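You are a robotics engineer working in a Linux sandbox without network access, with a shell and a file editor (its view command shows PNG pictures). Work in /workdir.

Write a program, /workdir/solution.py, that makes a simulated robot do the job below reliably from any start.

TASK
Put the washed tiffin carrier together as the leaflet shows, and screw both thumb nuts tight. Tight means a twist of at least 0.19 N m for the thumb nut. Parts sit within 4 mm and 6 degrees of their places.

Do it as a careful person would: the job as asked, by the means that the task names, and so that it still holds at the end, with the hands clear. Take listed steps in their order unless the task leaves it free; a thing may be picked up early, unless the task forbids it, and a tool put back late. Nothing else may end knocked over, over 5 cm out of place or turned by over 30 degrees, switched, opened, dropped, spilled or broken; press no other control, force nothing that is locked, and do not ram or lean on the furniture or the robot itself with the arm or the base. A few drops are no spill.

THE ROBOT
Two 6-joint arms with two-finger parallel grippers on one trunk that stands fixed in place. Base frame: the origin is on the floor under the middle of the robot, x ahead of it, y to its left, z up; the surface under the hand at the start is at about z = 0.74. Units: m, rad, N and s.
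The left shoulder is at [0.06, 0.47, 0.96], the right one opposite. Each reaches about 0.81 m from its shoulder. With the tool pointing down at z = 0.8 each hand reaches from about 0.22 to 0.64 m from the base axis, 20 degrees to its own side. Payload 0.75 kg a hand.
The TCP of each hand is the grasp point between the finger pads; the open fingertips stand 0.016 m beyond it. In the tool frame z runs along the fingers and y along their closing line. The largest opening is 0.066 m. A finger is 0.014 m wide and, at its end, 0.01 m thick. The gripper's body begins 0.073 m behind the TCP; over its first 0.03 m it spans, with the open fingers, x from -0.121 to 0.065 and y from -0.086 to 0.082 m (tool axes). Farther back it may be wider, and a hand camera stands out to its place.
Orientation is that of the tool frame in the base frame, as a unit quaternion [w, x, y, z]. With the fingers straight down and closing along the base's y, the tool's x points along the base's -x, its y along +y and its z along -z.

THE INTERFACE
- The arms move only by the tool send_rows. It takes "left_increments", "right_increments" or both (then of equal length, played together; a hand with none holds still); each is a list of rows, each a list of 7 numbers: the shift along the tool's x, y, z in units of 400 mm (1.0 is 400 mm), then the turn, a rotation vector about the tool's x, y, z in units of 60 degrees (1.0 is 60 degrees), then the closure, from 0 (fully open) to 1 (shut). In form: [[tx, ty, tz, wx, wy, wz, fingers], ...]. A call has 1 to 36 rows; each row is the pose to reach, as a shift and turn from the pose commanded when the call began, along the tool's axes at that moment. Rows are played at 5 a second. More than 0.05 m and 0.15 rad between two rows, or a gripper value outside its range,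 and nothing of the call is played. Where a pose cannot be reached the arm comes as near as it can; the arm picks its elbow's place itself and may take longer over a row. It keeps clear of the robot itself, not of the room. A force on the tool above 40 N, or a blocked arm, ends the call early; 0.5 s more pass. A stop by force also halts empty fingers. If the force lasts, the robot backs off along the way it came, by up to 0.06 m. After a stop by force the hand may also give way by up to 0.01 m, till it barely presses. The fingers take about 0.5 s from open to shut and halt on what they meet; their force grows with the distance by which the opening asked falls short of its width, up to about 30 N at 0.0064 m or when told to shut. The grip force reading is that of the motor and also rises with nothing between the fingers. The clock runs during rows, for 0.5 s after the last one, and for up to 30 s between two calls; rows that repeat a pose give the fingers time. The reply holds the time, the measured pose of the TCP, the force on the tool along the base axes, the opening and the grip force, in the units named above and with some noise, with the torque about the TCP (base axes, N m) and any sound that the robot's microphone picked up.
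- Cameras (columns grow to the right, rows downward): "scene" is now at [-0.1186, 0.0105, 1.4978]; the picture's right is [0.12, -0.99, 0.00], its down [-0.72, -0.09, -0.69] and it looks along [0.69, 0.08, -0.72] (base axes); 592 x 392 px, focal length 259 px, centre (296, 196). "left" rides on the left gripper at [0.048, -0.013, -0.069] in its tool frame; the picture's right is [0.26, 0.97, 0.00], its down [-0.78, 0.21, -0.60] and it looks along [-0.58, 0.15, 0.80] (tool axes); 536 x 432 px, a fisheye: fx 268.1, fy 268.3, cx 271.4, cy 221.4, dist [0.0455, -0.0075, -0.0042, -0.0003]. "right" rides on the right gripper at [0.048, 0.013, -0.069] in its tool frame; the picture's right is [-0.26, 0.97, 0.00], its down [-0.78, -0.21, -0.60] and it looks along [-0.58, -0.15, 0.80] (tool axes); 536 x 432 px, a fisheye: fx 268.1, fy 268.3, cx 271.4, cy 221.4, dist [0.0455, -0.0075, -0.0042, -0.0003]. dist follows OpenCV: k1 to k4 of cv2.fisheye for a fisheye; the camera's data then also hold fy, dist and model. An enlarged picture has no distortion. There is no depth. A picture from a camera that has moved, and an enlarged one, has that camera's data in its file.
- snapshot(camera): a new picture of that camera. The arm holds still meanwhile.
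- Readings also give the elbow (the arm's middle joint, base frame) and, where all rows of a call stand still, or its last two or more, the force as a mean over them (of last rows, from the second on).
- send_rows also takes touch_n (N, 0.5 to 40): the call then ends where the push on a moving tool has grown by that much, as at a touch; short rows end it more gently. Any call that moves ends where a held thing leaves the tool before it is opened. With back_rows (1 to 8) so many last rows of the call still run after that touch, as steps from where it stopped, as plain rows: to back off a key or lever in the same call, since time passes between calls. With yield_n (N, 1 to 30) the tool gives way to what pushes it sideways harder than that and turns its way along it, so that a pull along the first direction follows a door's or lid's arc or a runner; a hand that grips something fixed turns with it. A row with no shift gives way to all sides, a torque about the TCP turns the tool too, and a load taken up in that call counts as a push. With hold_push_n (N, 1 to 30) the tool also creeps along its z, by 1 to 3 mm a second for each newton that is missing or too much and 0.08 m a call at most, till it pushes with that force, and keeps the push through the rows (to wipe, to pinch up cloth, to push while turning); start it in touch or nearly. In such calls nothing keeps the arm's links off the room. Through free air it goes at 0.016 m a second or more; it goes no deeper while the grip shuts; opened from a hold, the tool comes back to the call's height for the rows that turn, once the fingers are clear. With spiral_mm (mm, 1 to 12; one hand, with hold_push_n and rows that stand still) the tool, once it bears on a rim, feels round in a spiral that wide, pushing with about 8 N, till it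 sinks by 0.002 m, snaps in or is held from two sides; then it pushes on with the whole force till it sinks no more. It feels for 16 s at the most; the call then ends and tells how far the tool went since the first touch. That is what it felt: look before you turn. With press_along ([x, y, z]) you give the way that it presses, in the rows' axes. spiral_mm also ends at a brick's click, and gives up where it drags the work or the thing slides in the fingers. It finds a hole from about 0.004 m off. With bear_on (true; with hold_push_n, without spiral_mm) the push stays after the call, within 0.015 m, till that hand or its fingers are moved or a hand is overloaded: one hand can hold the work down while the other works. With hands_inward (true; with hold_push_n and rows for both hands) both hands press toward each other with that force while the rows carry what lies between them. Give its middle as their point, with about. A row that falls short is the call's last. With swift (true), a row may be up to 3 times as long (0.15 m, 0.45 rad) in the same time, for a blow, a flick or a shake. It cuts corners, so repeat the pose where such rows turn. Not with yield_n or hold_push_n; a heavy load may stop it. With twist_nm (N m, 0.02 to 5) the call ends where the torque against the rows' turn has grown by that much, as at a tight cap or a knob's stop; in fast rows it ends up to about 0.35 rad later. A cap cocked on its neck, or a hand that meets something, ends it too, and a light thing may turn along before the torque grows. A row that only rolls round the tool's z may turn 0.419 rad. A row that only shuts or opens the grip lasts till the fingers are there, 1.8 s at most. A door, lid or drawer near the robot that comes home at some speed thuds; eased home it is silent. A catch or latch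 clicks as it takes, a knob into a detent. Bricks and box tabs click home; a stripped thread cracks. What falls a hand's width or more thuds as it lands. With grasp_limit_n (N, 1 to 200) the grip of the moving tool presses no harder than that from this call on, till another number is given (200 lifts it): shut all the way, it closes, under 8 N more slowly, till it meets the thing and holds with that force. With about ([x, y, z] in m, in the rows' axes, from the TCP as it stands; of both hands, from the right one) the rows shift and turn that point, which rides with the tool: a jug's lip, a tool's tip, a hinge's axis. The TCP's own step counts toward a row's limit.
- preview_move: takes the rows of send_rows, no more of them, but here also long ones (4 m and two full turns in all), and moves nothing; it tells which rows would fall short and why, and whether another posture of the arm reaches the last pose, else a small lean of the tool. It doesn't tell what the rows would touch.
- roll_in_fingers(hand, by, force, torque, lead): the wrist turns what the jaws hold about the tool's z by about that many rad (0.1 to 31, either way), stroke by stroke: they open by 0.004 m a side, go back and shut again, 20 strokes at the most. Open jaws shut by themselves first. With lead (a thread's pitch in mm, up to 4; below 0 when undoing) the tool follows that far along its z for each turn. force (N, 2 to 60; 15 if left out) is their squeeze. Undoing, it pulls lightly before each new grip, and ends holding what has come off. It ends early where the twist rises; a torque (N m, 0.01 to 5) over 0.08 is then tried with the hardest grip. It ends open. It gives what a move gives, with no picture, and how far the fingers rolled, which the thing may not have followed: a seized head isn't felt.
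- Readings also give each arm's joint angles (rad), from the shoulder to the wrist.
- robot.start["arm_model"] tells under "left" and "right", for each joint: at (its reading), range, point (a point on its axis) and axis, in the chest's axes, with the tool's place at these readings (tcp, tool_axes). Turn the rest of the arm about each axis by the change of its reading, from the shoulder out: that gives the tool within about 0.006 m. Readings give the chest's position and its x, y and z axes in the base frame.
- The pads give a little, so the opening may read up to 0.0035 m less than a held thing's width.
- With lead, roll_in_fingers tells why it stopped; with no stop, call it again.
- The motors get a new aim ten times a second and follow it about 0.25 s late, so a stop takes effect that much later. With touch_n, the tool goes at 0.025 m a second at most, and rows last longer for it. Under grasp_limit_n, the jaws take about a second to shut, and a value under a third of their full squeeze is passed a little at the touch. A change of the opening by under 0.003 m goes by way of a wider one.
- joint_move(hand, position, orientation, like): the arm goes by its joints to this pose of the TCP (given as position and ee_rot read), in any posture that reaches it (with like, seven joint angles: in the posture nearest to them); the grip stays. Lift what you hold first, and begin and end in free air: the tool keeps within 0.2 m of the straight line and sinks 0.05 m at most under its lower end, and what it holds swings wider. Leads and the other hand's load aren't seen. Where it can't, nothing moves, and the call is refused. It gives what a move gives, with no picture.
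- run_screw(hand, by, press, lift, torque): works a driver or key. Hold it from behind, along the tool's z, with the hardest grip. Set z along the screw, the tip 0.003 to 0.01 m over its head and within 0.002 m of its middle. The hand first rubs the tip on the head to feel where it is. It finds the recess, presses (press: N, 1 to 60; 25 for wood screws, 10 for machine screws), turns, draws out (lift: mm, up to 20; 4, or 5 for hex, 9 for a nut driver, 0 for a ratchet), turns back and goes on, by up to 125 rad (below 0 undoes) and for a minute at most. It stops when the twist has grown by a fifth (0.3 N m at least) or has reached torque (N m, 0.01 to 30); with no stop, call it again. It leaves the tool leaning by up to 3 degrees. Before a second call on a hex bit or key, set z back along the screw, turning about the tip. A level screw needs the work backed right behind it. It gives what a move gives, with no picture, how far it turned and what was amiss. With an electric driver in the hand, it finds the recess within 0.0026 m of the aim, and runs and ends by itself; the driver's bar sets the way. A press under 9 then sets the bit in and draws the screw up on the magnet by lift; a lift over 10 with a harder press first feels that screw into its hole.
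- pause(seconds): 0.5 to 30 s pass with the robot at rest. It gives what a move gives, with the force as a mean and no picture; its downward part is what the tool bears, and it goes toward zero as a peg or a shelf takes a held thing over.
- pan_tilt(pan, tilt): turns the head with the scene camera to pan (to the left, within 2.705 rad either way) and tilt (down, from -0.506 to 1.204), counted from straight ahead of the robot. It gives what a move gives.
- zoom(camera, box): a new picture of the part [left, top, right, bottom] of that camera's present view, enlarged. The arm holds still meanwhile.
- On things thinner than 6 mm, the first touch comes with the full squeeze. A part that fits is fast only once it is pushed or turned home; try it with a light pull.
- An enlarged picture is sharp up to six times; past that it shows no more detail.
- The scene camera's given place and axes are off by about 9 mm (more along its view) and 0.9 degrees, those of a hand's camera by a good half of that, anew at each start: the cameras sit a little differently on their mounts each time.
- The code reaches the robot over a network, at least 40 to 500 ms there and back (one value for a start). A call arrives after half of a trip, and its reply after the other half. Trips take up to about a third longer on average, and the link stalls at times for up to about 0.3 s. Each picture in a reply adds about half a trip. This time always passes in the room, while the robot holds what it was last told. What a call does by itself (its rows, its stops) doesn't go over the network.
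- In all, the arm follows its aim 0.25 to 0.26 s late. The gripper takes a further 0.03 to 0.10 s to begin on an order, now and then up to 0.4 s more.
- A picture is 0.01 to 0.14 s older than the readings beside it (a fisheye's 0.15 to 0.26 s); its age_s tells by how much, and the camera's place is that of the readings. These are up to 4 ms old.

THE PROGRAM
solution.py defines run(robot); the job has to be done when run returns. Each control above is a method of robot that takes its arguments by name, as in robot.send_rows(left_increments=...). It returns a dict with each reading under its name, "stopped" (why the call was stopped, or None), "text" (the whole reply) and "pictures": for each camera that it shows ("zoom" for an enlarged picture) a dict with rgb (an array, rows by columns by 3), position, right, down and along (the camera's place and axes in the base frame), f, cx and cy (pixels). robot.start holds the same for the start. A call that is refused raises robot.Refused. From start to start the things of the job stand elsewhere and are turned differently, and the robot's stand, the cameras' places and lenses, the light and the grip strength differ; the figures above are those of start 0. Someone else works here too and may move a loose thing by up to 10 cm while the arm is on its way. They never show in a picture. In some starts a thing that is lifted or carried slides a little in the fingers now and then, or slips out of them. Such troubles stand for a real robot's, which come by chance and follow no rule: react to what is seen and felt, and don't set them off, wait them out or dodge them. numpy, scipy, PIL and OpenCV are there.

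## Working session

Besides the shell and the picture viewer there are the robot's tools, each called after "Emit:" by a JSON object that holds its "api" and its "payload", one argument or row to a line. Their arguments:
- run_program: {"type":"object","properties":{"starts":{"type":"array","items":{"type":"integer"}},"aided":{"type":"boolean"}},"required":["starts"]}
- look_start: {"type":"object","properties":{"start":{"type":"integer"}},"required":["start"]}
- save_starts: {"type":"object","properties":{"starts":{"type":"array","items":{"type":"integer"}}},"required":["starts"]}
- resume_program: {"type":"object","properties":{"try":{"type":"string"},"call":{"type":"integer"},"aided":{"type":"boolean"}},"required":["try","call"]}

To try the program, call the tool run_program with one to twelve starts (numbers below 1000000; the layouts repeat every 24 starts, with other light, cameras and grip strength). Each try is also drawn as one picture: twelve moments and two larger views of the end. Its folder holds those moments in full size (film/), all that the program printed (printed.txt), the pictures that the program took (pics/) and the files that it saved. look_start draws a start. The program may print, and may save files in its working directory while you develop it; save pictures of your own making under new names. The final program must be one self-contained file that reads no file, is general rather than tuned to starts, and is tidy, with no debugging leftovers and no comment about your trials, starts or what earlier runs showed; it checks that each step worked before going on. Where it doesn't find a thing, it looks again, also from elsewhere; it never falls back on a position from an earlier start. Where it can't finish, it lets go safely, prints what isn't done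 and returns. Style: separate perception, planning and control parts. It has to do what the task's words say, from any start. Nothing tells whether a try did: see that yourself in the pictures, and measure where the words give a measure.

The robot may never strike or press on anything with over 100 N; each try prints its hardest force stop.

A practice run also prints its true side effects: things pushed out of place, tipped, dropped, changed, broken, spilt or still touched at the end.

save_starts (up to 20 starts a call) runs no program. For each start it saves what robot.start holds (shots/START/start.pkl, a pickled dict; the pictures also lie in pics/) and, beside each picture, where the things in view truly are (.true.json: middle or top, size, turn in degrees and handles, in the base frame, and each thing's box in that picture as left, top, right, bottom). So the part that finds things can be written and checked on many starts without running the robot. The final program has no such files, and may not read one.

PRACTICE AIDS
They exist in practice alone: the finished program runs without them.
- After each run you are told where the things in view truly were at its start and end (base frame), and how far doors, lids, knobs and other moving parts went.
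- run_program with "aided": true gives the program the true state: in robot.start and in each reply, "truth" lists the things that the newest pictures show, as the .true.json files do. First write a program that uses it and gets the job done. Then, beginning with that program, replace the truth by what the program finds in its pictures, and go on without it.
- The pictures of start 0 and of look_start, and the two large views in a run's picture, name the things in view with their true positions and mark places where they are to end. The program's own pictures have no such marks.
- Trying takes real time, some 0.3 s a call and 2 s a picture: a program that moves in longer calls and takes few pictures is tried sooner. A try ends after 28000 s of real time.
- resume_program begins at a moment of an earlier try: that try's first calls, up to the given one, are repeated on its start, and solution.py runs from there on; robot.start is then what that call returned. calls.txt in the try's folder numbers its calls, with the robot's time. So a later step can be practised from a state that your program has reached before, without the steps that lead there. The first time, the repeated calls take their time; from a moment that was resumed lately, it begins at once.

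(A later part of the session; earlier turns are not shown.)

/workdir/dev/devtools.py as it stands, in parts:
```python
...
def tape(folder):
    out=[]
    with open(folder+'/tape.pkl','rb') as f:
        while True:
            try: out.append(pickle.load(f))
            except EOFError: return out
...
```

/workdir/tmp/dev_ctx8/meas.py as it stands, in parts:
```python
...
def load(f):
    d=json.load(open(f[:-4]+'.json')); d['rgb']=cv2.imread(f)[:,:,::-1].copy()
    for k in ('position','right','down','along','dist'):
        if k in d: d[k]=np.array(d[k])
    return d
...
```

```bash
cd /workdir/dev; cat > snd2.py <<'E'
import sys,pickle
for run in sys.argv[1:]:
    out=[]
    with open('/workdir/runs/'+run+'/tape.pkl','rb') as f:
        i=0; known=None
        while True:
            try: n,a,r=pickle.load(f)
            except EOFError: break
            if known is None: known=set(r)
            for k in r:
                if k not in known and 'joints allow' not in k and k not in('stopped','text'): out.append('#%d %s=%s'%(i,k[:40],str(r[k])[:40]))
            i+=1
    print(run,len(out),'; '.join(o for o in out if 'mean' not in o)[:700])
E
python snd2.py 032_start{75,76,80,82,89,95,77} 033_start0 033_start3
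```

```text
032_start75 764 #2 taken=; #5 taken=; #8 taken=; #9 3.00 times; it has an f, cx and cy of it=; #10 3.00 times; it has an f, cx and cy of it=; #11 5.99 times; it has an f, cx and cy of it=; #12 6.00 times; it has an f, cx and cy of it=; #13 6.00 times; it has an f, cx and cy of it=; #14 6.00 times; it has an f, cx and cy of it=; #15 5.88 times; it has an f, cx and cy of it=; #16 3.00 times; it has an f, cx and cy of it=; #17 3.00 times; it has an f, cx and cy of it=; #18 6.00 times; it has an f, cx and cy of it=; #19 6.00 times; it has an f, cx and cy of it=; #20 5.99 times; it has an f, cx and cy of it=; #21 6.00 times; it has an f, cx and cy of it=; #22 5.99 times; it has an f, cx and cy of it=; #23 5.99 t
032_start76 563 #2 taken=; #5 taken=; #8 taken=; #9 3.00 times; it has an f, cx and cy of it=; #10 3.00 times; it has an f, cx and cy of it=; #11 6.00 times; it has an f, cx and cy of it=; #12 6.00 times; it has an f, cx and cy of it=; #13 6.00 times; it has an f, cx and cy of it=; #14 6.00 times; it has an f, cx and cy of it=; #15 6.00 times; it has an f, cx and cy of it=; #16 3.00 times; it has an f, cx and cy of it=; #17 3.00 times; it has an f, cx and cy of it=; #18 6.00 times; it has an f, cx and cy of it=; #19 6.00 times; it has an f, cx and cy of it=; #20 6.00 times; it has an f, cx and cy of it=; #21 6.00 times; it has an f, cx and cy of it=; #22 6.00 times; it has an f, cx and cy of it=; #23 6.00 t
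032_start80 517 #2 taken=; #5 taken=; #8 taken=; #9 3.00 times; it has an f, cx and cy of it=; #10 3.00 times; it has an f, cx and cy of it=; #11 6.00 times; it has an f, cx and cy of it=; #12 5.99 times; it has an f, cx and cy of it=; #13 6.00 times; it has an f, cx and cy of it=; #14 5.99 times; it has an f, cx and cy of it=; #15 6.00 times; it has an f, cx and cy of it=; #16 3.00 times; it has an f, cx and cy of it=; #17 3.00 times; it has an f, cx and cy of it=; #18 6.00 times; it has an f, cx and cy of it=; #19 5.99 times; it has an f, cx and cy of it=; #20 6.00 times; it has an f, cx and cy of it=; #21 6.00 times; it has an f, cx and cy of it=; #22 6.00 times; it has an f, cx and cy of it=; #23 6.00 t
032_start82 619 #2 taken=; #5 taken=; #8 taken=; #9 3.00 times; it has an f, cx and cy of it=; #10 3.00 times; it has an f, cx and cy of it=; #11 6.00 times; it has an f, cx and cy of it=; #12 6.00 times; it has an f, cx and cy of it=; #13 5.99 times; it has an f, cx and cy of it=; #14 5.99 times; it has an f, cx and cy of it=; #15 5.99 times; it has an f, cx and cy of it=; #16 3.00 times; it has an f, cx and cy of it=; #17 3.00 times; it has an f, cx and cy of it=; #18 6.00 times; it has an f, cx and cy of it=; #19 6.00 times; it has an f, cx and cy of it=; #20 5.99 times; it has an f, cx and cy of it=; #21 5.99 times; it has an f, cx and cy of it=; #22 5.98 times; it has an f, cx and cy of it=; #23 6.00 t
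032_start89 586 #2 taken=; #5 taken=; #8 taken=; #9 3.00 times; it has an f, cx and cy of it=; #10 3.00 times; it has an f, cx and cy of it=; #11 6.00 times; it has an f, cx and cy of it=; #12 6.00 times; it has an f, cx and cy of it=; #13 5.99 times; it has an f, cx and cy of it=; #14 6.00 times; it has an f, cx and cy of it=; #15 5.94 times; it has an f, cx and cy of it=; #16 3.00 times; it has an f, cx and cy of it=; #17 3.00 times; it has an f, cx and cy of it=; #18 6.00 times; it has an f, cx and cy of it=; #19 6.00 times; it has an f, cx and cy of it=; #20 6.00 times; it has an f, cx and cy of it=; #21 6.00 times; it has an f, cx and cy of it=; #22 5.96 times; it has an f, cx and cy of it=; #23 6.00 t
032_start95 582 #2 taken=; #5 taken=; #8 taken=; #9 3.00 times; it has an f, cx and cy of it=; #10 3.00 times; it has an f, cx and cy of it=; #11 5.99 times; it has an f, cx and cy of it=; #12 6.00 times; it has an f, cx and cy of it=; #13 6.00 times; it has an f, cx and cy of it=; #14 5.99 times; it has an f, cx and cy of it=; #15 4.60 times; it has an f, cx and cy of it=; #16 3.00 times; it has an f, cx and cy of it=; #17 3.00 times; it has an f, cx and cy of it=; #18 5.99 times; it has an f, cx and cy of it=; #19 6.00 times; it has an f, cx and cy of it=; #20 6.00 times; it has an f, cx and cy of it=; #21 6.00 times; it has an f, cx and cy of it=; #22 4.60 times; it has an f, cx and cy of it=; #23 6.00 t
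032_start77 499 #2 taken=; #5 taken=; #8 taken=; #9 3.00 times; it has an f, cx and cy of it=; #10 3.00 times; it has an f, cx and cy of it=; #11 5.99 times; it has an f, cx and cy of it=; #12 6.00 times; it has an f, cx and cy of it=; #13 6.00 times; it has an f, cx and cy of it=; #14 6.00 times; it has an f, cx and cy of it=; #15 5.65 times; it has an f, cx and cy of it=; #16 3.00 times; it has an f, cx and cy of it=; #17 3.00 times; it has an f, cx and cy of it=; #18 6.00 times; it has an f, cx and cy of it=; #19 5.99 times; it has an f, cx and cy of it=; #20 6.00 times; it has an f, cx and cy of it=; #21 6.00 times; it has an f, cx and cy of it=; #22 5.65 times; it has an f, cx and cy of it=; #23 5.99 t
033_start0 201 #2 taken=; #5 taken=; #8 taken=; #9 3.00 times; it has an f, cx and cy of it=; #10 3.00 times; it has an f, cx and cy of it=; #11 5.99 times; it has an f, cx and cy of it=; #12 6.00 times; it has an f, cx and cy of it=; #13 6.00 times; it has an f, cx and cy of it=; #14 5.99 times; it has an f, cx and cy of it=; #15 5.47 times; it has an f, cx and cy of it=; #16 3.00 times; it has an f, cx and cy of it=; #17 3.00 times; it has an f, cx and cy of it=; #18 5.99 times; it has an f, cx and cy of it=; #19 6.00 times; it has an f, cx and cy of it=; #20 6.00 times; it has an f, cx and cy of it=; #21 5.99 times; it has an f, cx and cy of it=; #22 5.45 times; it has an f, cx and cy of it=; #23 6.00 t
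033_start3 224 #2 taken=; #5 taken=; #8 taken=; #9 3.00 times; it has an f, cx and cy of it=; #10 3.00 times; it has an f, cx and cy of it=; #11 5.99 times; it has an f, cx and cy of it=; #12 5.99 times; it has an f, cx and cy of it=; #13 6.00 times; it has an f, cx and cy of it=; #14 5.99 times; it has an f, cx and cy of it=; #15 5.64 times; it has an f, cx and cy of it=; #16 3.00 times; it has an f, cx and cy of it=; #17 3.00 times; it has an f, cx and cy of it=; #18 5.99 times; it has an f, cx and cy of it=; #19 5.99 times; it has an f, cx and cy of it=; #20 6.00 times; it has an f, cx and cy of it=; #21 6.00 times; it has an f, cx and cy of it=; #22 5.62 times; it has an f, cx and cy of it=; #23 6.00 t
```

```bash
cd /workdir/dev; python det.py 032_start80 480 700 | cut -c1-140 | sed 's/ l(.*//' 
```

```text
#491 r roll -25 tw 0.14 op 25.0 F[ 1 -1  0] fr 79 t0 z841| h(1,-1,110)179/0 n(75,-1,86)-165/0 n(-73,0,86)63/0
#492 r roll  13 tw 0.17 op 25.0 F[-2 -2 -1] fr 79 t0 z841| h(1,-1,110)179/0 n(75,-1,86)-165/0 n(-73,0,86)50/0
#493 r roll  13 tw 0.23 op 25.0 F[3 3 1] fr 79 t0 z841| h(1,0,110)179/0 n(74,0,86)-165/0 n(-74,1,86)36/0
#494 r roll -27 tw 0.33 op 24.3 F[ 2  2 -1] fr 78 t0 z841| h(1,0,110)-180/0 n(74,0,86)-164/0 n(-75,-1,86)25/0
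#495 r roll  13 tw 0.27 op 24.3 F[-2 -2  0] fr 78 t0 z841| h(1,0,110)-180/0 n(74,0,86)-164/0 n(-74,0,86)12/0
#496 r roll  13 tw 0.43 op 24.3 F[ 1  2 -1] fr 78 t0 z841| h(1,0,110)-180/0 n(74,0,86)-164/0 n(-74,0,86)1/0
#514 r roll   0 tw -0.04 op 25.6 F[1 1 0] fr 78 t0 z841| h(1,0,110)-180/0 n(74,0,86)-164/0 n(-75,-1,86)1/0
#526 l roll -32 tw 0.40 op 24.8 F[ 3 -4  0] fr 78 t0 z841| h(1,0,110)-180/0 n(74,0,86)-180/0 n(-75,-1,86)1/0
#527 l roll  17 tw 0.37 op 24.9 F[ 3 -5  2] fr 78 t0 z841| h(1,0,110)-180/0 n(74,0,86)169/0 n(-75,-1,86)1/0
#528 l roll  17 tw 0.33 op 24.1 F[ 2 -1 -1] fr 78 t0 z841| h(1,0,110)-180/0 n(74,0,86)169/0 n(-75,-1,86)1/0
#529 l roll -34 tw 0.30 op 24.7 F[ 2 -2  0] fr 77 t0 z841| h(1,0,110)-180/0 n(74,0,86)168/0 n(-74,-1,86)1/0
#530 l roll  17 tw 0.45 op 24.5 F[-2  4  0] fr 77 t0 z841| h(1,0,110)-180/0 n(74,1,86)165/0 n(-74,0,86)1/0
#531 l roll  17 tw 0.32 op 23.8 F[-2  3  0] fr 77 t0 z841| h(1,1,110)-180/0 n(74,2,87)165/0 n(-74,0,86)2/0
#532 l roll -34 tw 0.15 op 24.2 F[ 6 -4  2] fr 76 t0 z841| h(0,0,110)179/0 n(73,0,86)163/0 n(-74,0,86)1/0
#533 l roll  17 tw -0.01 op 22.9 F[1 2 0] fr 76 t0 z841| h(0,0,110)179/0 n(73,0,86)163/0 n(-74,0,86)1/0
#534 l roll  17 tw -0.01 op 0.2 F[-3  3 -1] fr 77 t0 z841| h(0,0,110)179/0 n(74,0,87)163/0 n(-74,0,86)1/0
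#554 r roll   0 tw -0.09 op 25.9 F[ 0 -1 -2] fr 77 t0 z841| h(1,-1,110)-180/0 n(74,0,86)164/0 n(-74,-1,86)1/0
#566 l roll -32 tw 0.11 op 24.2 F[-2  2  0] fr 77 t0 z841| h(1,-1,110)-180/0 n(75,0,86)147/0 n(-74,-1,86)1/0
#567 l roll  17 tw 0.10 op 24.2 F[ 0  0 -1] fr 77 t0 z841| h(0,0,110)-180/0 n(74,1,86)130/0 n(-75,-1,86)1/0
#568 l roll  17 tw 0.11 op 24.2 F[ 3 -2 -1] fr 77 t0 z841| h(0,0,110)-180/0 n(74,1,86)113/0 n(-75,0,86)1/0
#569 l roll -34 tw 0.12 op 24.6 F[0 0 0] fr 77 t0 z841| h(0,-1,110)-180/0 n(74,0,86)96/0 n(-74,0,86)1/0
#570 l roll  17 tw 0.13 op 24.6 F[ 0 -1  0] fr 77 t0 z841| h(1,0,110)-180/0 n(74,0,86)79/0 n(-74,0,86)1/0
#571 l roll  17 tw 0.13 op 24.6 F[ 5 -5  0] fr 77 t0 z841| h(1,0,110)-180/0 n(74,1,86)62/0 n(-74,0,86)1/0
#572 l roll -34 tw 0.15 op 24.9 F[ 2 -3  0] fr 77 t0 z841| h(1,0,110)-180/0 n(74,0,86)45/0 n(-74,0,86)1/0
#573 l roll  17 tw 0.09 op 24.9 F[ 2 -4  0] fr 77 t0 z841| h(1,0,110)-180/0 n(74,0,86)28/0 n(-74,0,86)1/0
#574 l roll  17 tw 0.11 op 24.9 F[ 4 -6  0] fr 77 t0 z841| h(1,0,110)-180/0 n(74,1,86)11/0 n(-74,0,86)1/0
#575 l roll -34 tw 0.13 op 24.5 F[ 0  1 -1] fr 77 t0 z841| h(1,0,109)179/0 n(74,0,86)-6/0 n(-74,0,86)1/0
#576 l roll  17 tw 0.32 op 24.8 F[ 2 -2  1] fr 77 t0 z841| h(1,0,109)179/0 n(74,0,86)-8/0 n(-74,0,86)1/0
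#577 l roll  17 tw 0.39 op 24.2 F[2 0 0] fr 77 t0 z841| h(1,0,109)179/0 n(74,0,86)-8/0 n(-74,0,86)1/0
#578 l roll -34 tw 0.21 op 24.7 F[ 3 -4  0] fr 76 t0 z841| h(1,-1,109)-180/0 n(74,-1,86)-8/0 n(-74,0,86)1/0
#579 l roll  17 tw 0.43 op 24.7 F[0 2 0] fr 76 t0 z841| h(1,-1,109)-180/0 n(74,-1,86)-8/0 n(-74,0,86)1/0
#580 l roll  17 tw -0.03 op 23.6 F[2 4 1] fr 76 t0 z841| h(1,-1,110)-180/0 n(74,0,86)-7/0 n(-74,0,86)1/0
#581 l roll -34 tw 0.13 op 24.0 F[-1  2  0] fr 76 t0 z841| h(1,-1,109)-180/0 n(74,0,86)-8/0 n(-74,0,86)1/0
#582 l roll  17 tw 0.41 op 24.8 F[2 0 0] fr 75 t0 z841| h(1,0,109)-180/0 n(74,1,86)-8/0 n(-74,0,86)2/0
#583 l roll  17 tw 0.36 op 23.9 F[ 4 -3  2] fr 75 t0 z841| h(1,0,110)-180/0 n(74,1,86)-8/0 n(-74,0,86)2/0
#602 l roll   0 tw 0.08 op 25.0 F[ 1 -2  1] fr 76 t0 z841| h(1,0,110)-180/0 n(74,0,86)-8/0 n(-73,1,86)1/0
#615 r roll -25 tw 0.46 op 24.3 F[-1 -2  1] fr 74 t0 z841| h(1,-1,110)-180/0 n(74,0,86)-7/0 n(-74,0,86)1/0
#616 r roll  13 tw 0.48 op 24.4 F[-1 -1  4] fr 74 t0 z841| h(1,-1,110)-180/0 n(74,-1,86)-8/0 n(-74,0,87)0/0
#617 r roll  13 tw 0.45 op 23.8 F[-2 -4  5] fr 74 t1 z842| h(3,0,110)179/1 n(76,0,85)-8/1 n(-73,0,87)0/1
#618 r roll -27 tw 0.31 op 24.1 F[-3 -3  0] fr 73 t0 z841| h(1,0,110)-180/0 n(74,1,86)-8/0 n(-74,0,86)0/0
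#619 r roll  13 tw 0.49 op 24.5 F[-4 -6  4] fr 73 t0 z841| h(1,0,110)-180/0 n(74,1,86)-8/0 n(-73,1,87)0/0
#638 r roll   0 tw 0.04 op 25.9 F[-1  1 -1] fr 72 t0 z841| h(1,0,109)-180/0 n(74,1,86)-8/0 n(-74,0,86)0/0
#650 l roll -32 tw 0.21 op 24.4 F[0 0 0] fr 71 t0 z841| h(1,-1,109)-180/0 n(74,0,86)-8/0 n(-74,-1,86)0/0
#651 l roll  17 tw 0.31 op 24.5 F[ 3 -2 -1] fr 71 t0 z841| h(1,0,109)-180/0 n(74,0,86)-8/0 n(-74,1,86)0/0
#652 l roll  17 tw 0.01 op 0.0 F[-3  4  0] fr 73 t0 z841| h(0,0,110)-180/0 n(73,0,86)2/0 n(-74,-1,86)0/0
#675 r roll   0 tw -0.03 op 25.7 F[-2 -1 -1] fr 73 t0 z841| h(0,0,109)-180/0 n(73,-1,86)2/0 n(-74,0,86)0/0
#688 l roll -32 tw 0.29 op 24.3 F[ 1 -1  0] fr 73 t0 z841| h(1,-1,109)-180/0 n(73,-1,86)-8/0 n(-74,0,86)0/0
#689 l roll  17 tw 0.33 op 24.8 F[-2  2  0] fr 73 t0 z841| h(1,-1,109)-180/0 n(73,-1,86)-8/0 n(-74,0,86)0/0
#690 l roll  17 tw 0.36 op 24.0 F[-1  4  0] fr 73 t0 z841| h(1,0,110)-180/0 n(74,1,86)-8/0 n(-74,0,86)0/0
#691 l roll -34 tw 0.22 op 24.3 F[2 0 0] fr 72 t0 z841| h(1,0,110)179/0 n(74,0,86)-8/0 n(-74,0,86)0/0
#692 l roll  17 tw 0.40 op 24.9 F[1 0 0] fr 71 t0 z841| h(1,-1,110)-180/0 n(74,0,86)-8/0 n(-74,0,86)0/0
#693 l roll  17 tw 0.01 op 8.4 F[3 3 2] fr 72 t0 z841| h(0,-1,110)-180/0 n(74,0,87)-6/0 n(-74,-1,86)0/0
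#694 l roll -34 tw 0.26 op 24.3 F[0 0 1] fr 72 t0 z841| h(0,-1,109)-180/0 n(74,0,86)-7/0 n(-74,-1,86)0/0
#695 l roll  17 tw 0.40 op 24.9 F[ 2 -1  0] fr 72 t0 z841| h(0,0,109)-180/0 n(73,1,86)-8/0 n(-75,0,86)0/0
#696 l roll  17 tw 0.34 op 24.2 F[ 0  0 -1] fr 72 t0 z841| h(1,-1,109)-180/0 n(74,0,86)-8/0 n(-74,-1,86)0/0
```

```bash
cd /workdir/dev; cat > snd2.py <<'E'
import sys,pickle,re
for run in sys.argv[1:]:
    out=[]
    with open('/workdir/runs/'+run+'/tape.pkl','rb') as f:
        i=0
        while True:
            try: n,a,r=pickle.load(f)
            except EOFError: break
            if n=='send_rows':
                for l in r['text'].split('\n'):
                    if not re.match(r'(time_s|left_|right_|chest|head|left joints|right joints|stopped in row)',l) and 'mean' not in l: out.append('#%d %s'%(i,l[:60]))
            i+=1
    print(run,len(out),'; '.join(out)[:600])
E
python snd2.py 032_start{75,76,80,82,89,95,77,81,84,86,88,90} 033_start0 033_start3
```

```text
032_start75 1 #123 heard: thud
032_start76 1 #405 the left tool went since the first touch: [0.0016, 0.0008, -
032_start80 0 
032_start82 2 #320 the left tool went since the first touch: [0.0012, 0.0013, -; #408 the right tool went since the first touch: [0.0016, 0.0, -0.
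032_start89 0 
032_start95 3 #88 the right forearm leant on something, up to 6 N; #89 the right forearm leant on something, up to 7 N; #90 the right forearm leant on something, up to 4 N
032_start77 1 #345 the right tool went since the first touch: [-0.0018, -0.0013
032_start81 0 
032_start84 0 
032_start86 4 #429 the right tool went since the first touch: [0.0037, -0.0078,; #441 the right tool went since the first touch: [-0.0023, -0.0031; #453 the right tool went since the first touch: [0.0007, -0.0096,; #475 the right tool went since the first touch: [-0.004, -0.0091,
032_start88 0 
032_start90 0 
033_start0 0 
033_start3 2 #76 the right tool went since the first touch: [0.0014, -0.0037,; #153 the right tool went since the first touch: [-0.0031, -0.0055
```

```bash
cd /workdir/dev; cat > hts.py <<'E'
import sys,numpy as np, devtools as D
for run in sys.argv[1:]:
    T=D.tape('/workdir/runs/'+run); last=None; st={}; print('##',run); n_out=0
    for i,(n,a,r) in enumerate(T):
        tr=r.get('truth') or []
        fr=[t for t in tr if t['name']=='carrier frame']
        if not fr: continue
        fr=fr[0]
        for t in tr:
            if t['name']=='thumb nut' and 0.92<t['centre'][2]<0.9345 and np.hypot(*(np.array(t['centre'][:2])-fr['centre'][:2]))<0.08:
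                side='L' if t['centre'][1]>fr['centre'][1] else 'R'; yaw=t['yaw']-fr['yaw']
                s=st.setdefault(side,dict(yaw=yaw,total=0)); s['total']+=-((yaw-s['yaw']+330)%360-330); s['yaw']=yaw
        if len(st)<2 or n=='send_rows' or min(s['total'] for s in st.values())<1500: continue
        on=[t for t in tr if np.hypot(*(np.array(t['centre'][:2])-fr['centre'][:2]))<0.08 and 'board' not in t['name']]
        on.sort(key=lambda t:(t['name']=='thumb nut',t['centre'][2] if t['name']!='thumb nut' else -t['centre'][1]))
        s=' '.join('%s%d/%d/%d'%(t['name'].split()[-1][0],round(t['foot_top_z'][0]*1000)-750,round(t['centre'][2]*1000)-750,round(t['foot_top_z'][1]*1000)-750) for t in on)
        key=(s,round(st['L']['total']/36),round(st['R']['total']/36))
        if key!=last: print('#%d L%.2f R%.2f'%(i,st['L']['total']/360,st['R']['total']/360),s)
        last=key
E
python hts.py 032_start80 032_start82 032_start77 032_start76 032_start89
```

```text
## 032_start80
#435 L4.83 R4.86 t6/33/61 t56/83/111 f0/91/181 t106/133/161 l155/171/187 h165/201/237 n170/178/187 n170/179/187
#445 L6.07 R4.86 t6/33/61 t56/83/111 f0/91/181 t106/133/161 l155/171/187 h165/201/238 n169/177/186 n170/179/187
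#467 L6.07 R6.07 t6/33/61 t56/83/111 f0/91/181 t106/133/161 l155/171/187 h165/201/237 n169/177/186 n169/177/186
#502 L6.07 R6.28 t6/33/61 t56/83/111 f0/91/181 t106/133/161 l155/171/187 h165/201/237 n169/177/186 n169/177/186
#535 L6.16 R6.28 t6/34/62 t56/84/112 f0/91/182 t106/134/162 l155/171/188 h165/201/238 n169/178/187 n169/177/186
#542 L6.16 R6.28 t6/33/61 t56/83/111 f0/91/181 t106/133/161 l155/171/187 h165/201/237 n169/177/186 n169/177/186
#589 L6.64 R6.28 t6/33/61 t56/83/111 f0/91/181 t106/133/161 l155/171/187 h165/201/237 n169/177/186 n169/177/186
#641 L6.64 R6.28 t6/33/61 t56/83/111 f0/91/181 t106/133/161 l155/171/187 h164/200/237 n168/177/185 n169/177/186
#653 L6.61 R6.28 t6/33/61 t56/83/111 f0/91/182 t106/133/161 l155/171/187 h165/201/237 n169/177/186 n169/177/186
#660 L6.61 R6.28 t6/33/61 t56/83/111 f0/91/181 t106/133/161 l155/171/187 h165/201/237 n169/177/186 n169/177/186
#678 L6.61 R6.28 t6/33/61 t56/83/111 f0/91/181 t106/133/161 l155/171/187 h164/200/237 n168/177/185 n169/177/186
#702 L6.64 R6.28 t6/33/61 t56/83/111 f0/91/181 t106/133/161 l155/171/187 h165/201/237 n169/177/186 n169/177/186
## 032_start82
#468 L4.81 R4.81 t6/33/61 t56/83/111 f0/91/181 t106/133/161 l155/171/187 h165/201/237 n170/178/187 n170/178/187
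#479 L4.81 R6.06 t6/34/61 t56/84/111 f0/91/181 t106/134/161 l155/171/187 h165/201/238 n170/178/187 n169/177/186
#512 L5.99 R6.06 t6/33/61 t56/83/111 f0/91/181 t106/133/161 l155/171/187 h165/201/237 n169/177/186 n169/177/186
#551 L6.28 R6.06 t6/33/61 t56/83/111 f0/91/181 t106/133/161 l155/171/187 h165/201/237 n169/177/186 n169/177/186
#587 L6.28 R6.34 t6/33/61 t56/83/111 f0/91/181 t106/133/161 l155/171/187 h165/201/237 n169/177/186 n169/177/186
#616 L6.29 R6.34 t6/34/61 t56/84/111 f0/91/182 t106/134/161 l155/171/187 h165/201/237 n169/178/186 n169/177/186
#623 L6.29 R6.34 t6/33/61 t56/83/111 f0/91/181 t106/133/161 l155/171/187 h165/201/237 n169/177/186 n169/177/186
#638 L6.29 R6.34 t6/33/61 t56/83/111 f0/91/181 t106/133/161 l155/171/187 h164/201/237 n169/177/186 n168/177/185
#659 L6.47 R6.34 t6/33/61 t56/83/111 f0/91/181 t106/133/161 l155/171/187 h165/201/237 n169/177/186 n169/177/186
#714 L6.47 R6.34 t6/33/61 t56/83/111 f0/91/181 t106/133/161 l155/171/187 h164/200/236 n168/177/185 n168/177/185
#737 L6.47 R6.34 t6/33/61 t56/83/111 f0/91/181 t106/133/161 l155/171/187 h165/201/237 n169/177/186 n169/177/186
#797 L6.47 R6.34 t6/33/61 t56/83/111 f0/91/181 t106/133/161 l155/171/187 h164/200/236 n168/177/185 n168/177/185
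#800 L6.47 R6.34 t6/33/61 t56/83/111 f0/91/181 t106/133/161 l155/171/187 h164/200/237 n168/177/185 n168/177/185
#834 L6.06 R6.34 t6/33/61 t56/83/111 f0/91/181 t106/133/161 l155/171/187 h165/201/237 n169/177/186 n169/177/186
## 032_start77
#408 L4.81 R4.84 t6/33/61 t56/83/111 f0/91/181 t106/133/161 l155/171/187 h165/201/237 n170/178/187 n170/178/187
#419 L4.81 R6.03 t6/33/61 t56/83/111 f0/91/181 t106/133/161 l155/171/187 h165/201/238 n170/178/187 n169/177/186
#442 L6.00 R6.03 t6/33/61 t56/83/111 f0/91/181 t106/133/161 l155/171/187 h165/201/237 n169/177/186 n169/177/186
#473 L6.13 R6.04 t6/33/61 t56/83/111 f0/91/181 t106/133/161 l155/171/187 h165/201/237 n169/177/186 n169/177/186
#545 L6.14 R6.12 t6/33/61 t56/83/111 f0/91/181 t106/133/161 l155/171/187 h165/201/237 n169/177/186 n169/177/186
#615 L6.14 R6.15 t6/33/61 t56/83/111 f0/91/181 t106/133/161 l155/171/187 h165/201/237 n169/177/186 n169/177/186
#673 L5.76 R6.15 t6/33/61 t56/83/111 f0/91/181 t106/133/161 l155/171/187 h165/201/237 n169/178/186 n169/177/186
#681 L5.76 R6.14 t6/33/61 t56/83/111 f0/91/181 t106/133/161 l155/171/187 h165/201/237 n169/178/186 n169/177/186
## 032_start76
#465 L4.84 R4.84 t6/33/61 t56/83/111 f0/91/181 t106/133/161 l155/171/187 h165/201/237 n170/179/187 n170/178/187
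#476 L6.08 R4.84 t6/33/61 t56/83/111 f0/91/181 t106/133/161 l155/171/187 h165/201/237 n169/177/186 n170/178/187
#498 L6.08 R6.08 t6/33/61 t56/83/111 f0/91/181 t106/133/161 l155/171/187 h165/201/237 n169/177/186 n169/177/186
#535 L6.08 R6.36 t6/34/61 t56/83/111 f0/91/181 t106/133/161 l155/171/187 h165/201/237 n169/178/186 n169/177/186
#552 L6.08 R6.36 t6/34/61 t56/83/111 f0/91/181 t106/133/161 l155/171/187 h165/201/237 n169/177/186 n169/177/186
#554 L6.08 R6.36 t6/34/61 t56/83/111 f0/91/181 t106/133/161 l155/171/187 h165/201/237 n169/178/186 n169/177/186
#571 L6.21 R6.36 t6/33/61 t56/83/111 f0/91/181 t106/133/161 l155/171/187 h165/201/237 n169/177/186 n169/177/186
#586 L6.21 R6.36 t6/33/61 t56/83/111 f0/91/181 t106/133/161 l155/171/187 h164/201/237 n169/177/186 n168/177/185
#612 L6.21 R6.60 t6/34/61 t56/83/111 f0/91/181 t106/133/161 l155/171/187 h165/201/237 n169/177/186 n169/177/186
#627 L6.21 R6.60 t6/33/61 t56/83/111 f0/91/181 t106/133/161 l155/171/187 h165/201/237 n169/177/186 n169/177/186
#630 L6.21 R6.60 t6/34/61 t56/83/111 f0/91/181 t106/133/161 l155/171/187 h165/201/237 n169/177/186 n169/177/186
#662 L6.18 R6.58 t6/33/61 t56/83/111 f0/91/181 t106/133/161 l155/171/187 h165/201/237 n169/177/186 n169/177/186
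#684 L6.18 R6.58 t6/34/61 t56/84/111 f0/91/181 t106/133/161 l155/171/187 h165/201/237 n169/178/186 n169/177/186
#685 L6.18 R6.58 t6/34/61 t56/83/111 f0/91/181 t106/133/161 l155/171/187 h165/201/237 n169/178/186 n169/177/186
#687 L6.18 R6.58 t6/34/61 t56/83/111 f0/91/181 t106/133/161 l155/171/187 h165/201/237 n169/177/186 n169/177/186
#702 L6.18 R6.58 t6/33/61 t56/83/111 f0/91/181 t106/133/161 l155/171/187 h165/201/237 n169/177/186 n169/177/186
#723 L6.18 R6.58 t6/34/61 t56/83/111 f0/91/181 t106/133/161 l155/171/187 h165/201/237 n169/177/186 n169/177/186
#724 L6.18 R6.58 t6/33/61 t56/83/111 f0/91/181 t106/133/161 l155/171/187 h165/201/237 n169/177/186 n169/177/186
#726 L6.18 R6.58 t6/34/61 t56/84/111 f0/91/181 t106/133/161 l155/171/187 h165/201/237 n169/178/186 n169/177/186
#727 L6.18 R6.58 t6/34/61 t56/83/111 f0/91/181 t106/133/161 l155/171/187 h165/201/237 n169/178/186 n169/177/186
#760 L6.19 R6.58 t6/34/61 t56/83/111 f0/91/181 t106/133/161 l155/171/187 h165/201/237 n169/177/186 n169/177/186
#771 L6.18 R6.58 t6/33/61 t56/83/111 f0/91/181 t106/133/161 l155/171/187 h165/201/237 n169/177/186 n169/177/186
#772 L6.18 R6.58 t6/34/61 t56/83/111 f0/91/181 t106/133/161 l155/171/187 h165/201/237 n169/177/186 n169/177/186
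## 032_start89
#524 L4.85 R4.85 t6/33/61 t56/83/111 f0/91/181 t106/133/161 l155/171/187 h165/201/237 n170/178/187 n170/178/187
#535 L6.08 R4.85 t6/34/61 t56/84/111 f0/91/181 t106/134/161 l155/171/187 h165/201/238 n169/177/186 n170/178/187
#557 L6.09 R6.00 t6/33/61 t56/83/111 f0/91/181 t106/133/161 l155/171/187 h165/201/237 n169/177/186 n169/177/186
#593 L6.09 R6.25 t6/33/61 t56/83/111 f0/91/181 t106/133/161 l155/171/187 h165/201/237 n169/177/186 n169/177/186
#671 L6.09 R6.44 t6/33/61 t56/83/111 f0/91/181 t106/133/161 l155/171/187 h165/201/237 n169/177/186 n169/177/186
#769 L6.09 R6.44 t6/33/61 t56/83/111 f0/91/181 t106/133/161 l155/171/187 h164/201/237 n169/177/186 n168/177/185
#807 L6.09 R6.07 t6/33/61 t56/83/111 f0/91/181 t106/133/161 l155/171/187 h165/201/237 n169/177/186 n169/177/186
```

```bash
cd /workdir/dev; ls -d ../runs/0{23,24,25,26,27,28,29,30,31}_* | sed 's/.*runs.//' | tr '\n' ' '; for r in ../runs/0{23,24,25,26,27,28,29,30,31}_*; do c=$(grep -c ' stroke ' $r/log.txt 2>/dev/null); t=$(grep -c 'truth' $r/log.txt 2>/dev/null); [ -f $r/tape.pkl ] && echo -n "$(basename $r):$c:$t "; done; python ramp.py 031_start{25,31,35,37,48,54} 033_start0 033_start3
```

```text
023_start0 024_start0 025_start0 026_start24 026_start26 026_start30 026_start39 027_start0 027_start1 027_start2 027_start3 028_start0 028_start1 029_start0 029_start1 029_start2 030_start0 030_start3 031_start25 031_start31 031_start35 031_start37 031_start48 031_start50 031_start54 031_start63 023_start0:36:2 025_start0:0:0 026_start30:0:0 030_start0:0:46 030_start3:0:52 031_start25:35:155 031_start31:23:110 031_start35:25:125 031_start37:26:116 031_start48:23:113 031_start50:0:25 031_start54:24:133 031_start63:0:15 
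```

View /workdir/tmp/ramp.png

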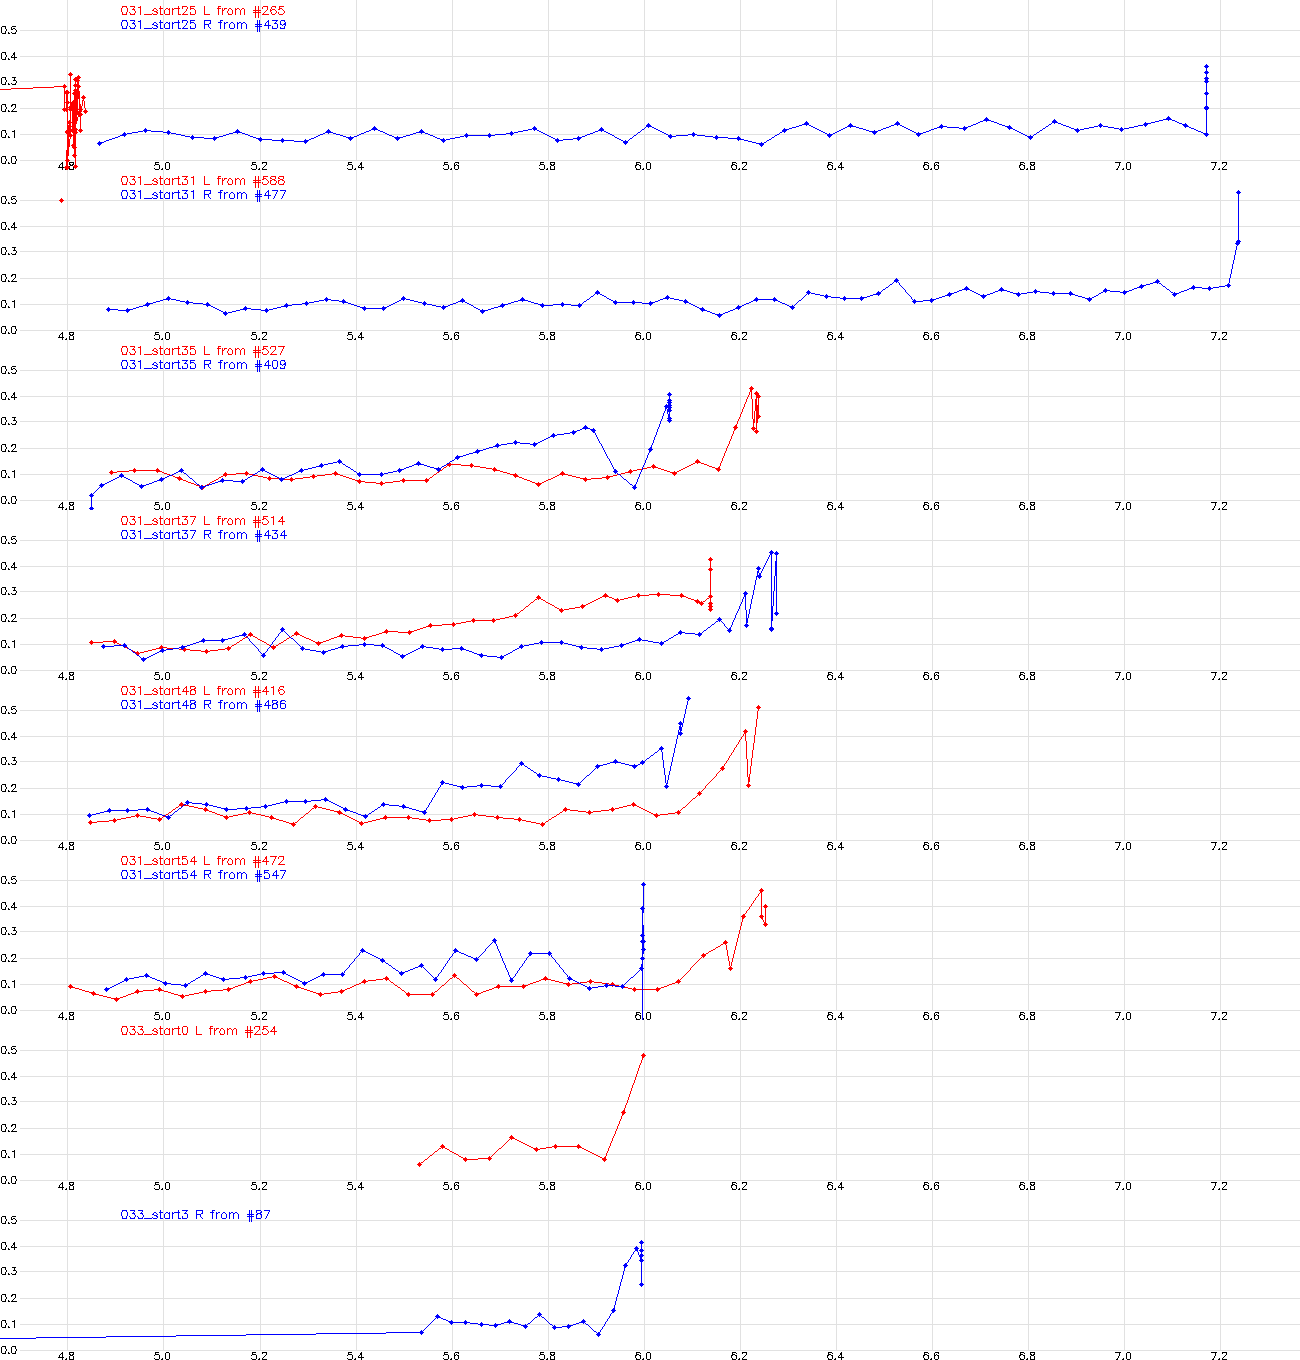

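```bash
cd /workdir/dev; python hts.py 031_start25 031_start31 031_start48 031_start54 | cut -c1-140; python det.py 031_start31 520 600 | sed 's/F\[.*\]//' | cut -c1-130
```

```text
## 031_start25
#413 L4.79 R4.82 t6/33/61 t56/83/111 f0/91/181 t106/133/161 l155/171/187 h165/201/237 n170/179/187 n170/178/187
#461 L4.79 R5.82 t6/33/61 t56/83/111 f0/91/181 t106/133/161 l155/171/187 h165/201/237 n170/179/187 n169/177/186
#489 L4.79 R6.81 t6/33/61 t56/83/111 f0/91/181 t106/133/161 l154/171/187 h164/201/238 n170/179/187 n168/176/185
#516 L4.79 R7.17 t6/34/61 t56/83/111 f0/91/181 t106/133/161 l155/171/187 h164/201/238 n170/179/187 n168/177/186
#532 L4.79 R7.17 t6/34/61 t56/83/111 f0/91/181 t106/133/161 l155/171/188 h164/201/238 n170/179/187 n168/177/186
#533 L4.79 R7.17 t6/34/61 t56/84/111 f0/91/181 t106/133/161 l155/171/188 h164/201/238 n170/179/187 n168/177/186
#535 L4.79 R7.17 t6/34/61 t56/84/111 f0/91/181 t106/134/161 l155/171/188 h164/201/238 n170/179/187 n168/177/186
#577 L4.80 R7.16 t6/34/62 t56/84/112 f0/91/181 t106/134/162 l155/171/188 h164/201/238 n170/179/187 n168/177/186
#580 L4.80 R7.16 t6/34/61 t56/84/111 f0/91/181 t106/133/161 l155/171/188 h164/201/238 n170/179/187 n168/177/186
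#590 L4.80 R7.16 t6/34/62 t56/84/112 f0/91/181 t106/134/162 l154/171/188 h164/201/238 n170/179/187 n168/177/186
#597 L4.80 R7.16 t6/34/62 t55/84/112 f0/91/181 t105/134/162 l154/171/188 h164/201/238 n170/179/187 n168/177/186
#612 L4.80 R7.16 t6/34/62 t56/84/112 f0/91/181 t105/134/162 l154/171/188 h164/201/238 n170/179/187 n168/177/186
#648 L4.82 R7.16 t6/34/62 t56/84/112 f0/91/181 t106/134/162 l155/171/188 h164/201/238 n170/179/187 n168/177/186
#649 L4.82 R7.16 t6/34/62 t56/84/112 f0/91/181 t105/134/162 l154/171/188 h164/201/238 n170/179/187 n168/177/186
#656 L4.82 R7.15 t6/34/62 t56/84/112 f0/91/181 t106/134/162 l154/171/188 h164/201/238 n170/179/187 n168/177/186
#660 L4.82 R7.15 t6/34/62 t56/84/112 f0/91/181 t105/134/162 l154/171/188 h164/201/238 n170/179/187 n168/177/186
#661 L4.82 R7.15 t6/34/62 t56/84/112 f0/91/181 t106/134/162 l154/171/188 h164/201/238 n170/179/187 n168/177/186
#663 L4.82 R7.15 t6/34/62 t56/84/112 f0/91/181 t105/134/162 l154/171/188 h164/201/238 n170/179/187 n168/177/186
#664 L4.82 R7.15 t6/34/62 t56/84/112 f0/91/181 t106/134/162 l154/171/188 h164/201/238 n170/179/187 n168/177/186
#692 L4.83 R7.15 t6/34/61 t56/84/111 f0/91/181 t106/134/161 l155/171/188 h164/201/238 n170/179/187 n168/177/186
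#713 L4.82 R7.15 t6/34/61 t56/83/111 f0/91/181 t106/133/161 l155/171/187 h164/201/238 n170/179/187 n168/177/186
#716 L4.82 R7.15 t6/34/61 t56/84/111 f0/91/181 t106/134/161 l155/171/188 h164/201/238 n170/179/187 n168/177/186
#737 L4.83 R7.15 t6/33/61 t56/83/111 f0/91/181 t106/133/161 l155/171/188 h164/201/238 n170/179/187 n168/177/186
## 031_start31
#453 L4.79 R4.84 t6/33/61 t56/83/111 f0/91/181 t106/133/161 l155/171/187 h165/201/237 n170/179/187 n170/178/187
#502 L4.78 R5.83 t6/33/61 t56/83/111 f0/91/181 t106/133/161 l155/171/187 h165/201/237 n170/179/187 n169/177/186
#537 L4.78 R6.82 t6/33/61 t56/83/111 f0/91/181 t105/133/161 l154/171/188 h164/201/238 n170/179/187 n168/176/185
#563 L4.78 R7.24 t6/34/62 t56/84/112 f0/91/181 t105/134/162 l154/171/188 h164/201/238 n170/179/187 n168/177/186
## 031_start48
#392 L4.81 R4.81 t6/33/61 t56/83/111 f0/91/181 t106/133/161 l155/171/187 h165/201/237 n170/178/187 n170/178/187
#438 L5.79 R4.81 t6/33/61 t56/83/111 f0/91/181 t106/133/161 l155/171/187 h165/201/237 n169/178/186 n170/178/187
#461 L6.24 R4.81 t6/34/61 t56/84/111 f0/91/181 t106/134/161 l155/171/187 h164/201/238 n169/177/186 n170/178/187
#479 L6.24 R4.81 t6/34/61 t56/84/111 f0/91/181 t106/134/161 l155/171/187 h165/201/238 n169/177/186 n170/178/187
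#511 L6.24 R5.79 t6/34/61 t56/83/111 f0/91/181 t106/133/161 l155/171/187 h165/201/237 n169/177/186 n169/178/186
#529 L6.24 R6.00 t6/33/61 t56/83/111 f0/91/181 t106/133/161 l155/171/187 h165/201/237 n169/177/186 n169/177/186
#570 L6.24 R6.09 t6/33/61 t56/83/111 f0/91/181 t106/133/161 l155/171/187 h165/201/237 n169/177/186 n169/177/186
## 031_start54
#446 L4.76 R4.85 t6/33/61 t56/83/111 f0/91/181 t106/133/161 l155/171/187 h165/201/237 n170/179/187 n170/178/187
#494 L5.75 R4.85 t6/33/61 t56/83/111 f0/91/181 t106/133/161 l155/171/187 h165/201/237 n169/178/186 n170/178/187
#521 L6.25 R4.84 t6/34/62 t56/84/112 f0/91/181 t106/134/162 l155/171/188 h164/201/238 n169/177/186 n170/178/187
#576 L6.25 R5.80 t6/33/61 t56/83/111 f0/91/181 t106/133/161 l155/171/187 h165/201/237 n169/177/186 n169/178/186
#597 L6.25 R5.80 t6/33/61 t56/83/111 f0/91/181 t106/133/161 l155/171/187 h165/201/237 n169/177/186 n169/178/186
#619 L6.25 R6.00 t5/35/65 t55/85/115 f-1/92/186 t105/135/165 l154/172/190 h164/202/241 n168/177/186 n172/181/190
#624 L6.25 R6.00 t6/33/61 t56/83/111 f0/91/181 t106/133/161 l155/171/187 h165/201/237 n169/177/186 n169/177/186
#520 r roll  13 tw 0.12 op 24.5  fr -101 t0 z841| h(0,0,110)1/0 n(-73,0,88)-150/0 n(74,0,86)94/0 l(0,2,80)-60/0 
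#521 r roll -27 tw 0.09 op 24.4  fr -101 t0 z841| h(-1,0,110)1/1 n(-74,0,88)-150/0 n(74,-1,86)81/0 l(-1,1,80)-60/0 
#522 r roll  13 tw 0.14 op 24.4  fr -101 t0 z841| h(-1,0,110)1/1 n(-74,0,88)-150/0 n(74,-1,86)69/0 l(-1,1,80)-60/0 
#523 r roll  13 tw 0.13 op 24.4  fr -101 t0 z841| h(-1,0,110)1/1 n(-74,0,88)-150/0 n(74,-1,86)55/0 l(-1,1,80)-60/0 
#524 r roll -27 tw 0.12 op 24.9  fr -101 t0 z841| h(0,0,110)1/1 n(-73,0,88)-150/0 n(75,-1,86)42/0 l(0,1,80)-60/0 
#525 r roll  13 tw 0.12 op 24.9  fr -101 t0 z841| h(0,0,110)1/1 n(-73,0,88)-150/0 n(74,0,86)29/0 l(0,2,80)-60/0 
#526 r roll  13 tw 0.14 op 24.9  fr -101 t0 z841| h(0,0,110)1/1 n(-73,0,88)-150/0 n(74,0,86)16/0 l(0,2,80)-60/0 
#527 r roll -27 tw 0.19 op 24.4  fr -101 t0 z841| h(0,0,110)1/1 n(-73,0,88)-150/0 n(75,-1,86)3/0 l(0,1,80)-60/0 
#528 r roll  13 tw 0.11 op 24.4  fr -101 t0 z841| h(0,0,110)1/1 n(-73,0,88)-150/0 n(74,0,86)-11/0 l(0,2,80)-60/0 
#529 r roll  13 tw 0.12 op 24.4  fr -101 t0 z841| h(0,0,110)1/1 n(-73,0,88)-150/0 n(74,0,86)-24/0 l(0,2,80)-60/0 
#530 r roll -27 tw 0.13 op 24.4  fr -101 t0 z841| h(0,0,110)1/1 n(-73,0,88)-150/0 n(75,-1,86)-37/0 l(0,2,80)-60/0 
#531 r roll  13 tw 0.16 op 24.4  fr -101 t0 z841| h(0,0,110)1/1 n(-73,0,88)-150/0 n(74,0,86)-50/0 l(0,2,80)-60/0 
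#532 r roll  13 tw 0.13 op 24.4  fr -101 t0 z841| h(0,0,110)1/1 n(-73,0,88)-150/0 n(74,0,86)-63/0 l(0,2,80)-60/0 
#533 r roll -27 tw 0.16 op 24.8  fr -101 t0 z841| h(0,0,110)1/1 n(-73,0,88)-150/0 n(74,0,86)-76/0 l(0,2,80)-60/0 
#534 r roll  13 tw 0.14 op 24.8  fr -101 t0 z841| h(0,0,110)1/1 n(-74,0,88)-150/0 n(74,0,86)-89/0 l(0,2,80)-60/0 
#535 r roll  13 tw 0.15 op 24.8  fr -101 t0 z841| h(0,0,110)1/1 n(-74,0,87)-150/0 n(74,0,86)-102/0 l(0,2,80)-60/0 
#544 r roll -25 tw 0.14 op 25.0  fr -101 t0 z841| h(0,0,110)1/1 n(-74,0,88)-150/0 n(74,0,85)-115/0 l(0,2,80)-60/0 
#545 r roll  13 tw 0.14 op 25.0  fr -101 t0 z841| h(0,0,110)1/1 n(-74,0,88)-150/0 n(74,0,85)-128/0 l(0,2,80)-60/0 
#546 r roll  13 tw 0.12 op 25.0  fr -101 t0 z841| h(0,0,110)1/1 n(-74,0,88)-150/0 n(74,0,85)-142/0 l(0,2,80)-60/0 
#547 r roll -27 tw 0.15 op 24.4  fr -101 t0 z841| h(0,0,110)1/1 n(-73,0,88)-150/0 n(75,-1,85)-154/0 l(0,1,80)-60/0 
#548 r roll  13 tw 0.14 op 24.4  fr -101 t0 z841| h(0,0,110)1/1 n(-73,0,88)-150/0 n(75,-1,85)-168/0 l(0,1,80)-60/0 
#549 r roll  13 tw 0.17 op 24.4  fr -101 t0 z841| h(0,0,110)1/1 n(-73,0,88)-150/0 n(75,-1,85)179/0 l(0,1,80)-60/0 
#550 r roll -27 tw 0.19 op 24.9  fr -101 t0 z841| h(0,0,110)1/1 n(-73,0,88)-150/0 n(75,-1,85)167/0 l(0,1,80)-60/1 
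#551 r roll  13 tw 0.13 op 24.9  fr -101 t0 z841| h(0,0,110)1/1 n(-73,0,88)-150/0 n(75,-1,85)154/0 l(0,1,80)-60/1 
#552 r roll  13 tw 0.17 op 24.9  fr -101 t0 z841| h(0,0,110)1/1 n(-73,0,88)-150/0 n(75,-1,85)140/0 l(0,2,80)-60/1 
#553 r roll -27 tw 0.16 op 24.6  fr -101 t0 z841| h(0,0,110)1/1 n(-73,0,88)-150/0 n(75,-1,85)128/0 l(0,1,80)-60/1 
#554 r roll  13 tw 0.17 op 24.6  fr -101 t0 z841| h(0,0,110)1/1 n(-73,0,88)-150/0 n(75,-1,85)114/0 l(0,1,80)-60/1 
#555 r roll  13 tw 0.33 op 24.6  fr -101 t0 z841| h(0,0,110)0/1 n(-73,0,88)-150/0 n(75,-1,85)107/0 l(0,1,80)-60/1 
#556 r roll -27 tw 0.34 op 24.6  fr -101 t0 z841| h(0,1,110)0/1 n(-74,1,88)-150/0 n(74,0,85)106/0 l(0,2,80)-61/1 
#557 r roll  13 tw 0.53 op 24.3  fr -101 t0 z841| h(0,1,110)0/1 n(-74,1,88)-150/0 n(74,0,85)106/0 l(0,2,80)-61/1 
#576 r roll   0 tw -0.03 op 24.9  fr -101 t0 z841| h(0,1,110)0/1 n(-74,1,88)-150/0 n(74,0,86)107/1 l(0,2,80)-61/1 
#588 l roll -32 tw 0.50 op 24.3  fr -102 t0 z841| h(0,0,110)1/1 n(-74,0,88)-151/0 n(75,0,86)107/1 l(0,1,80)-60/1 
```

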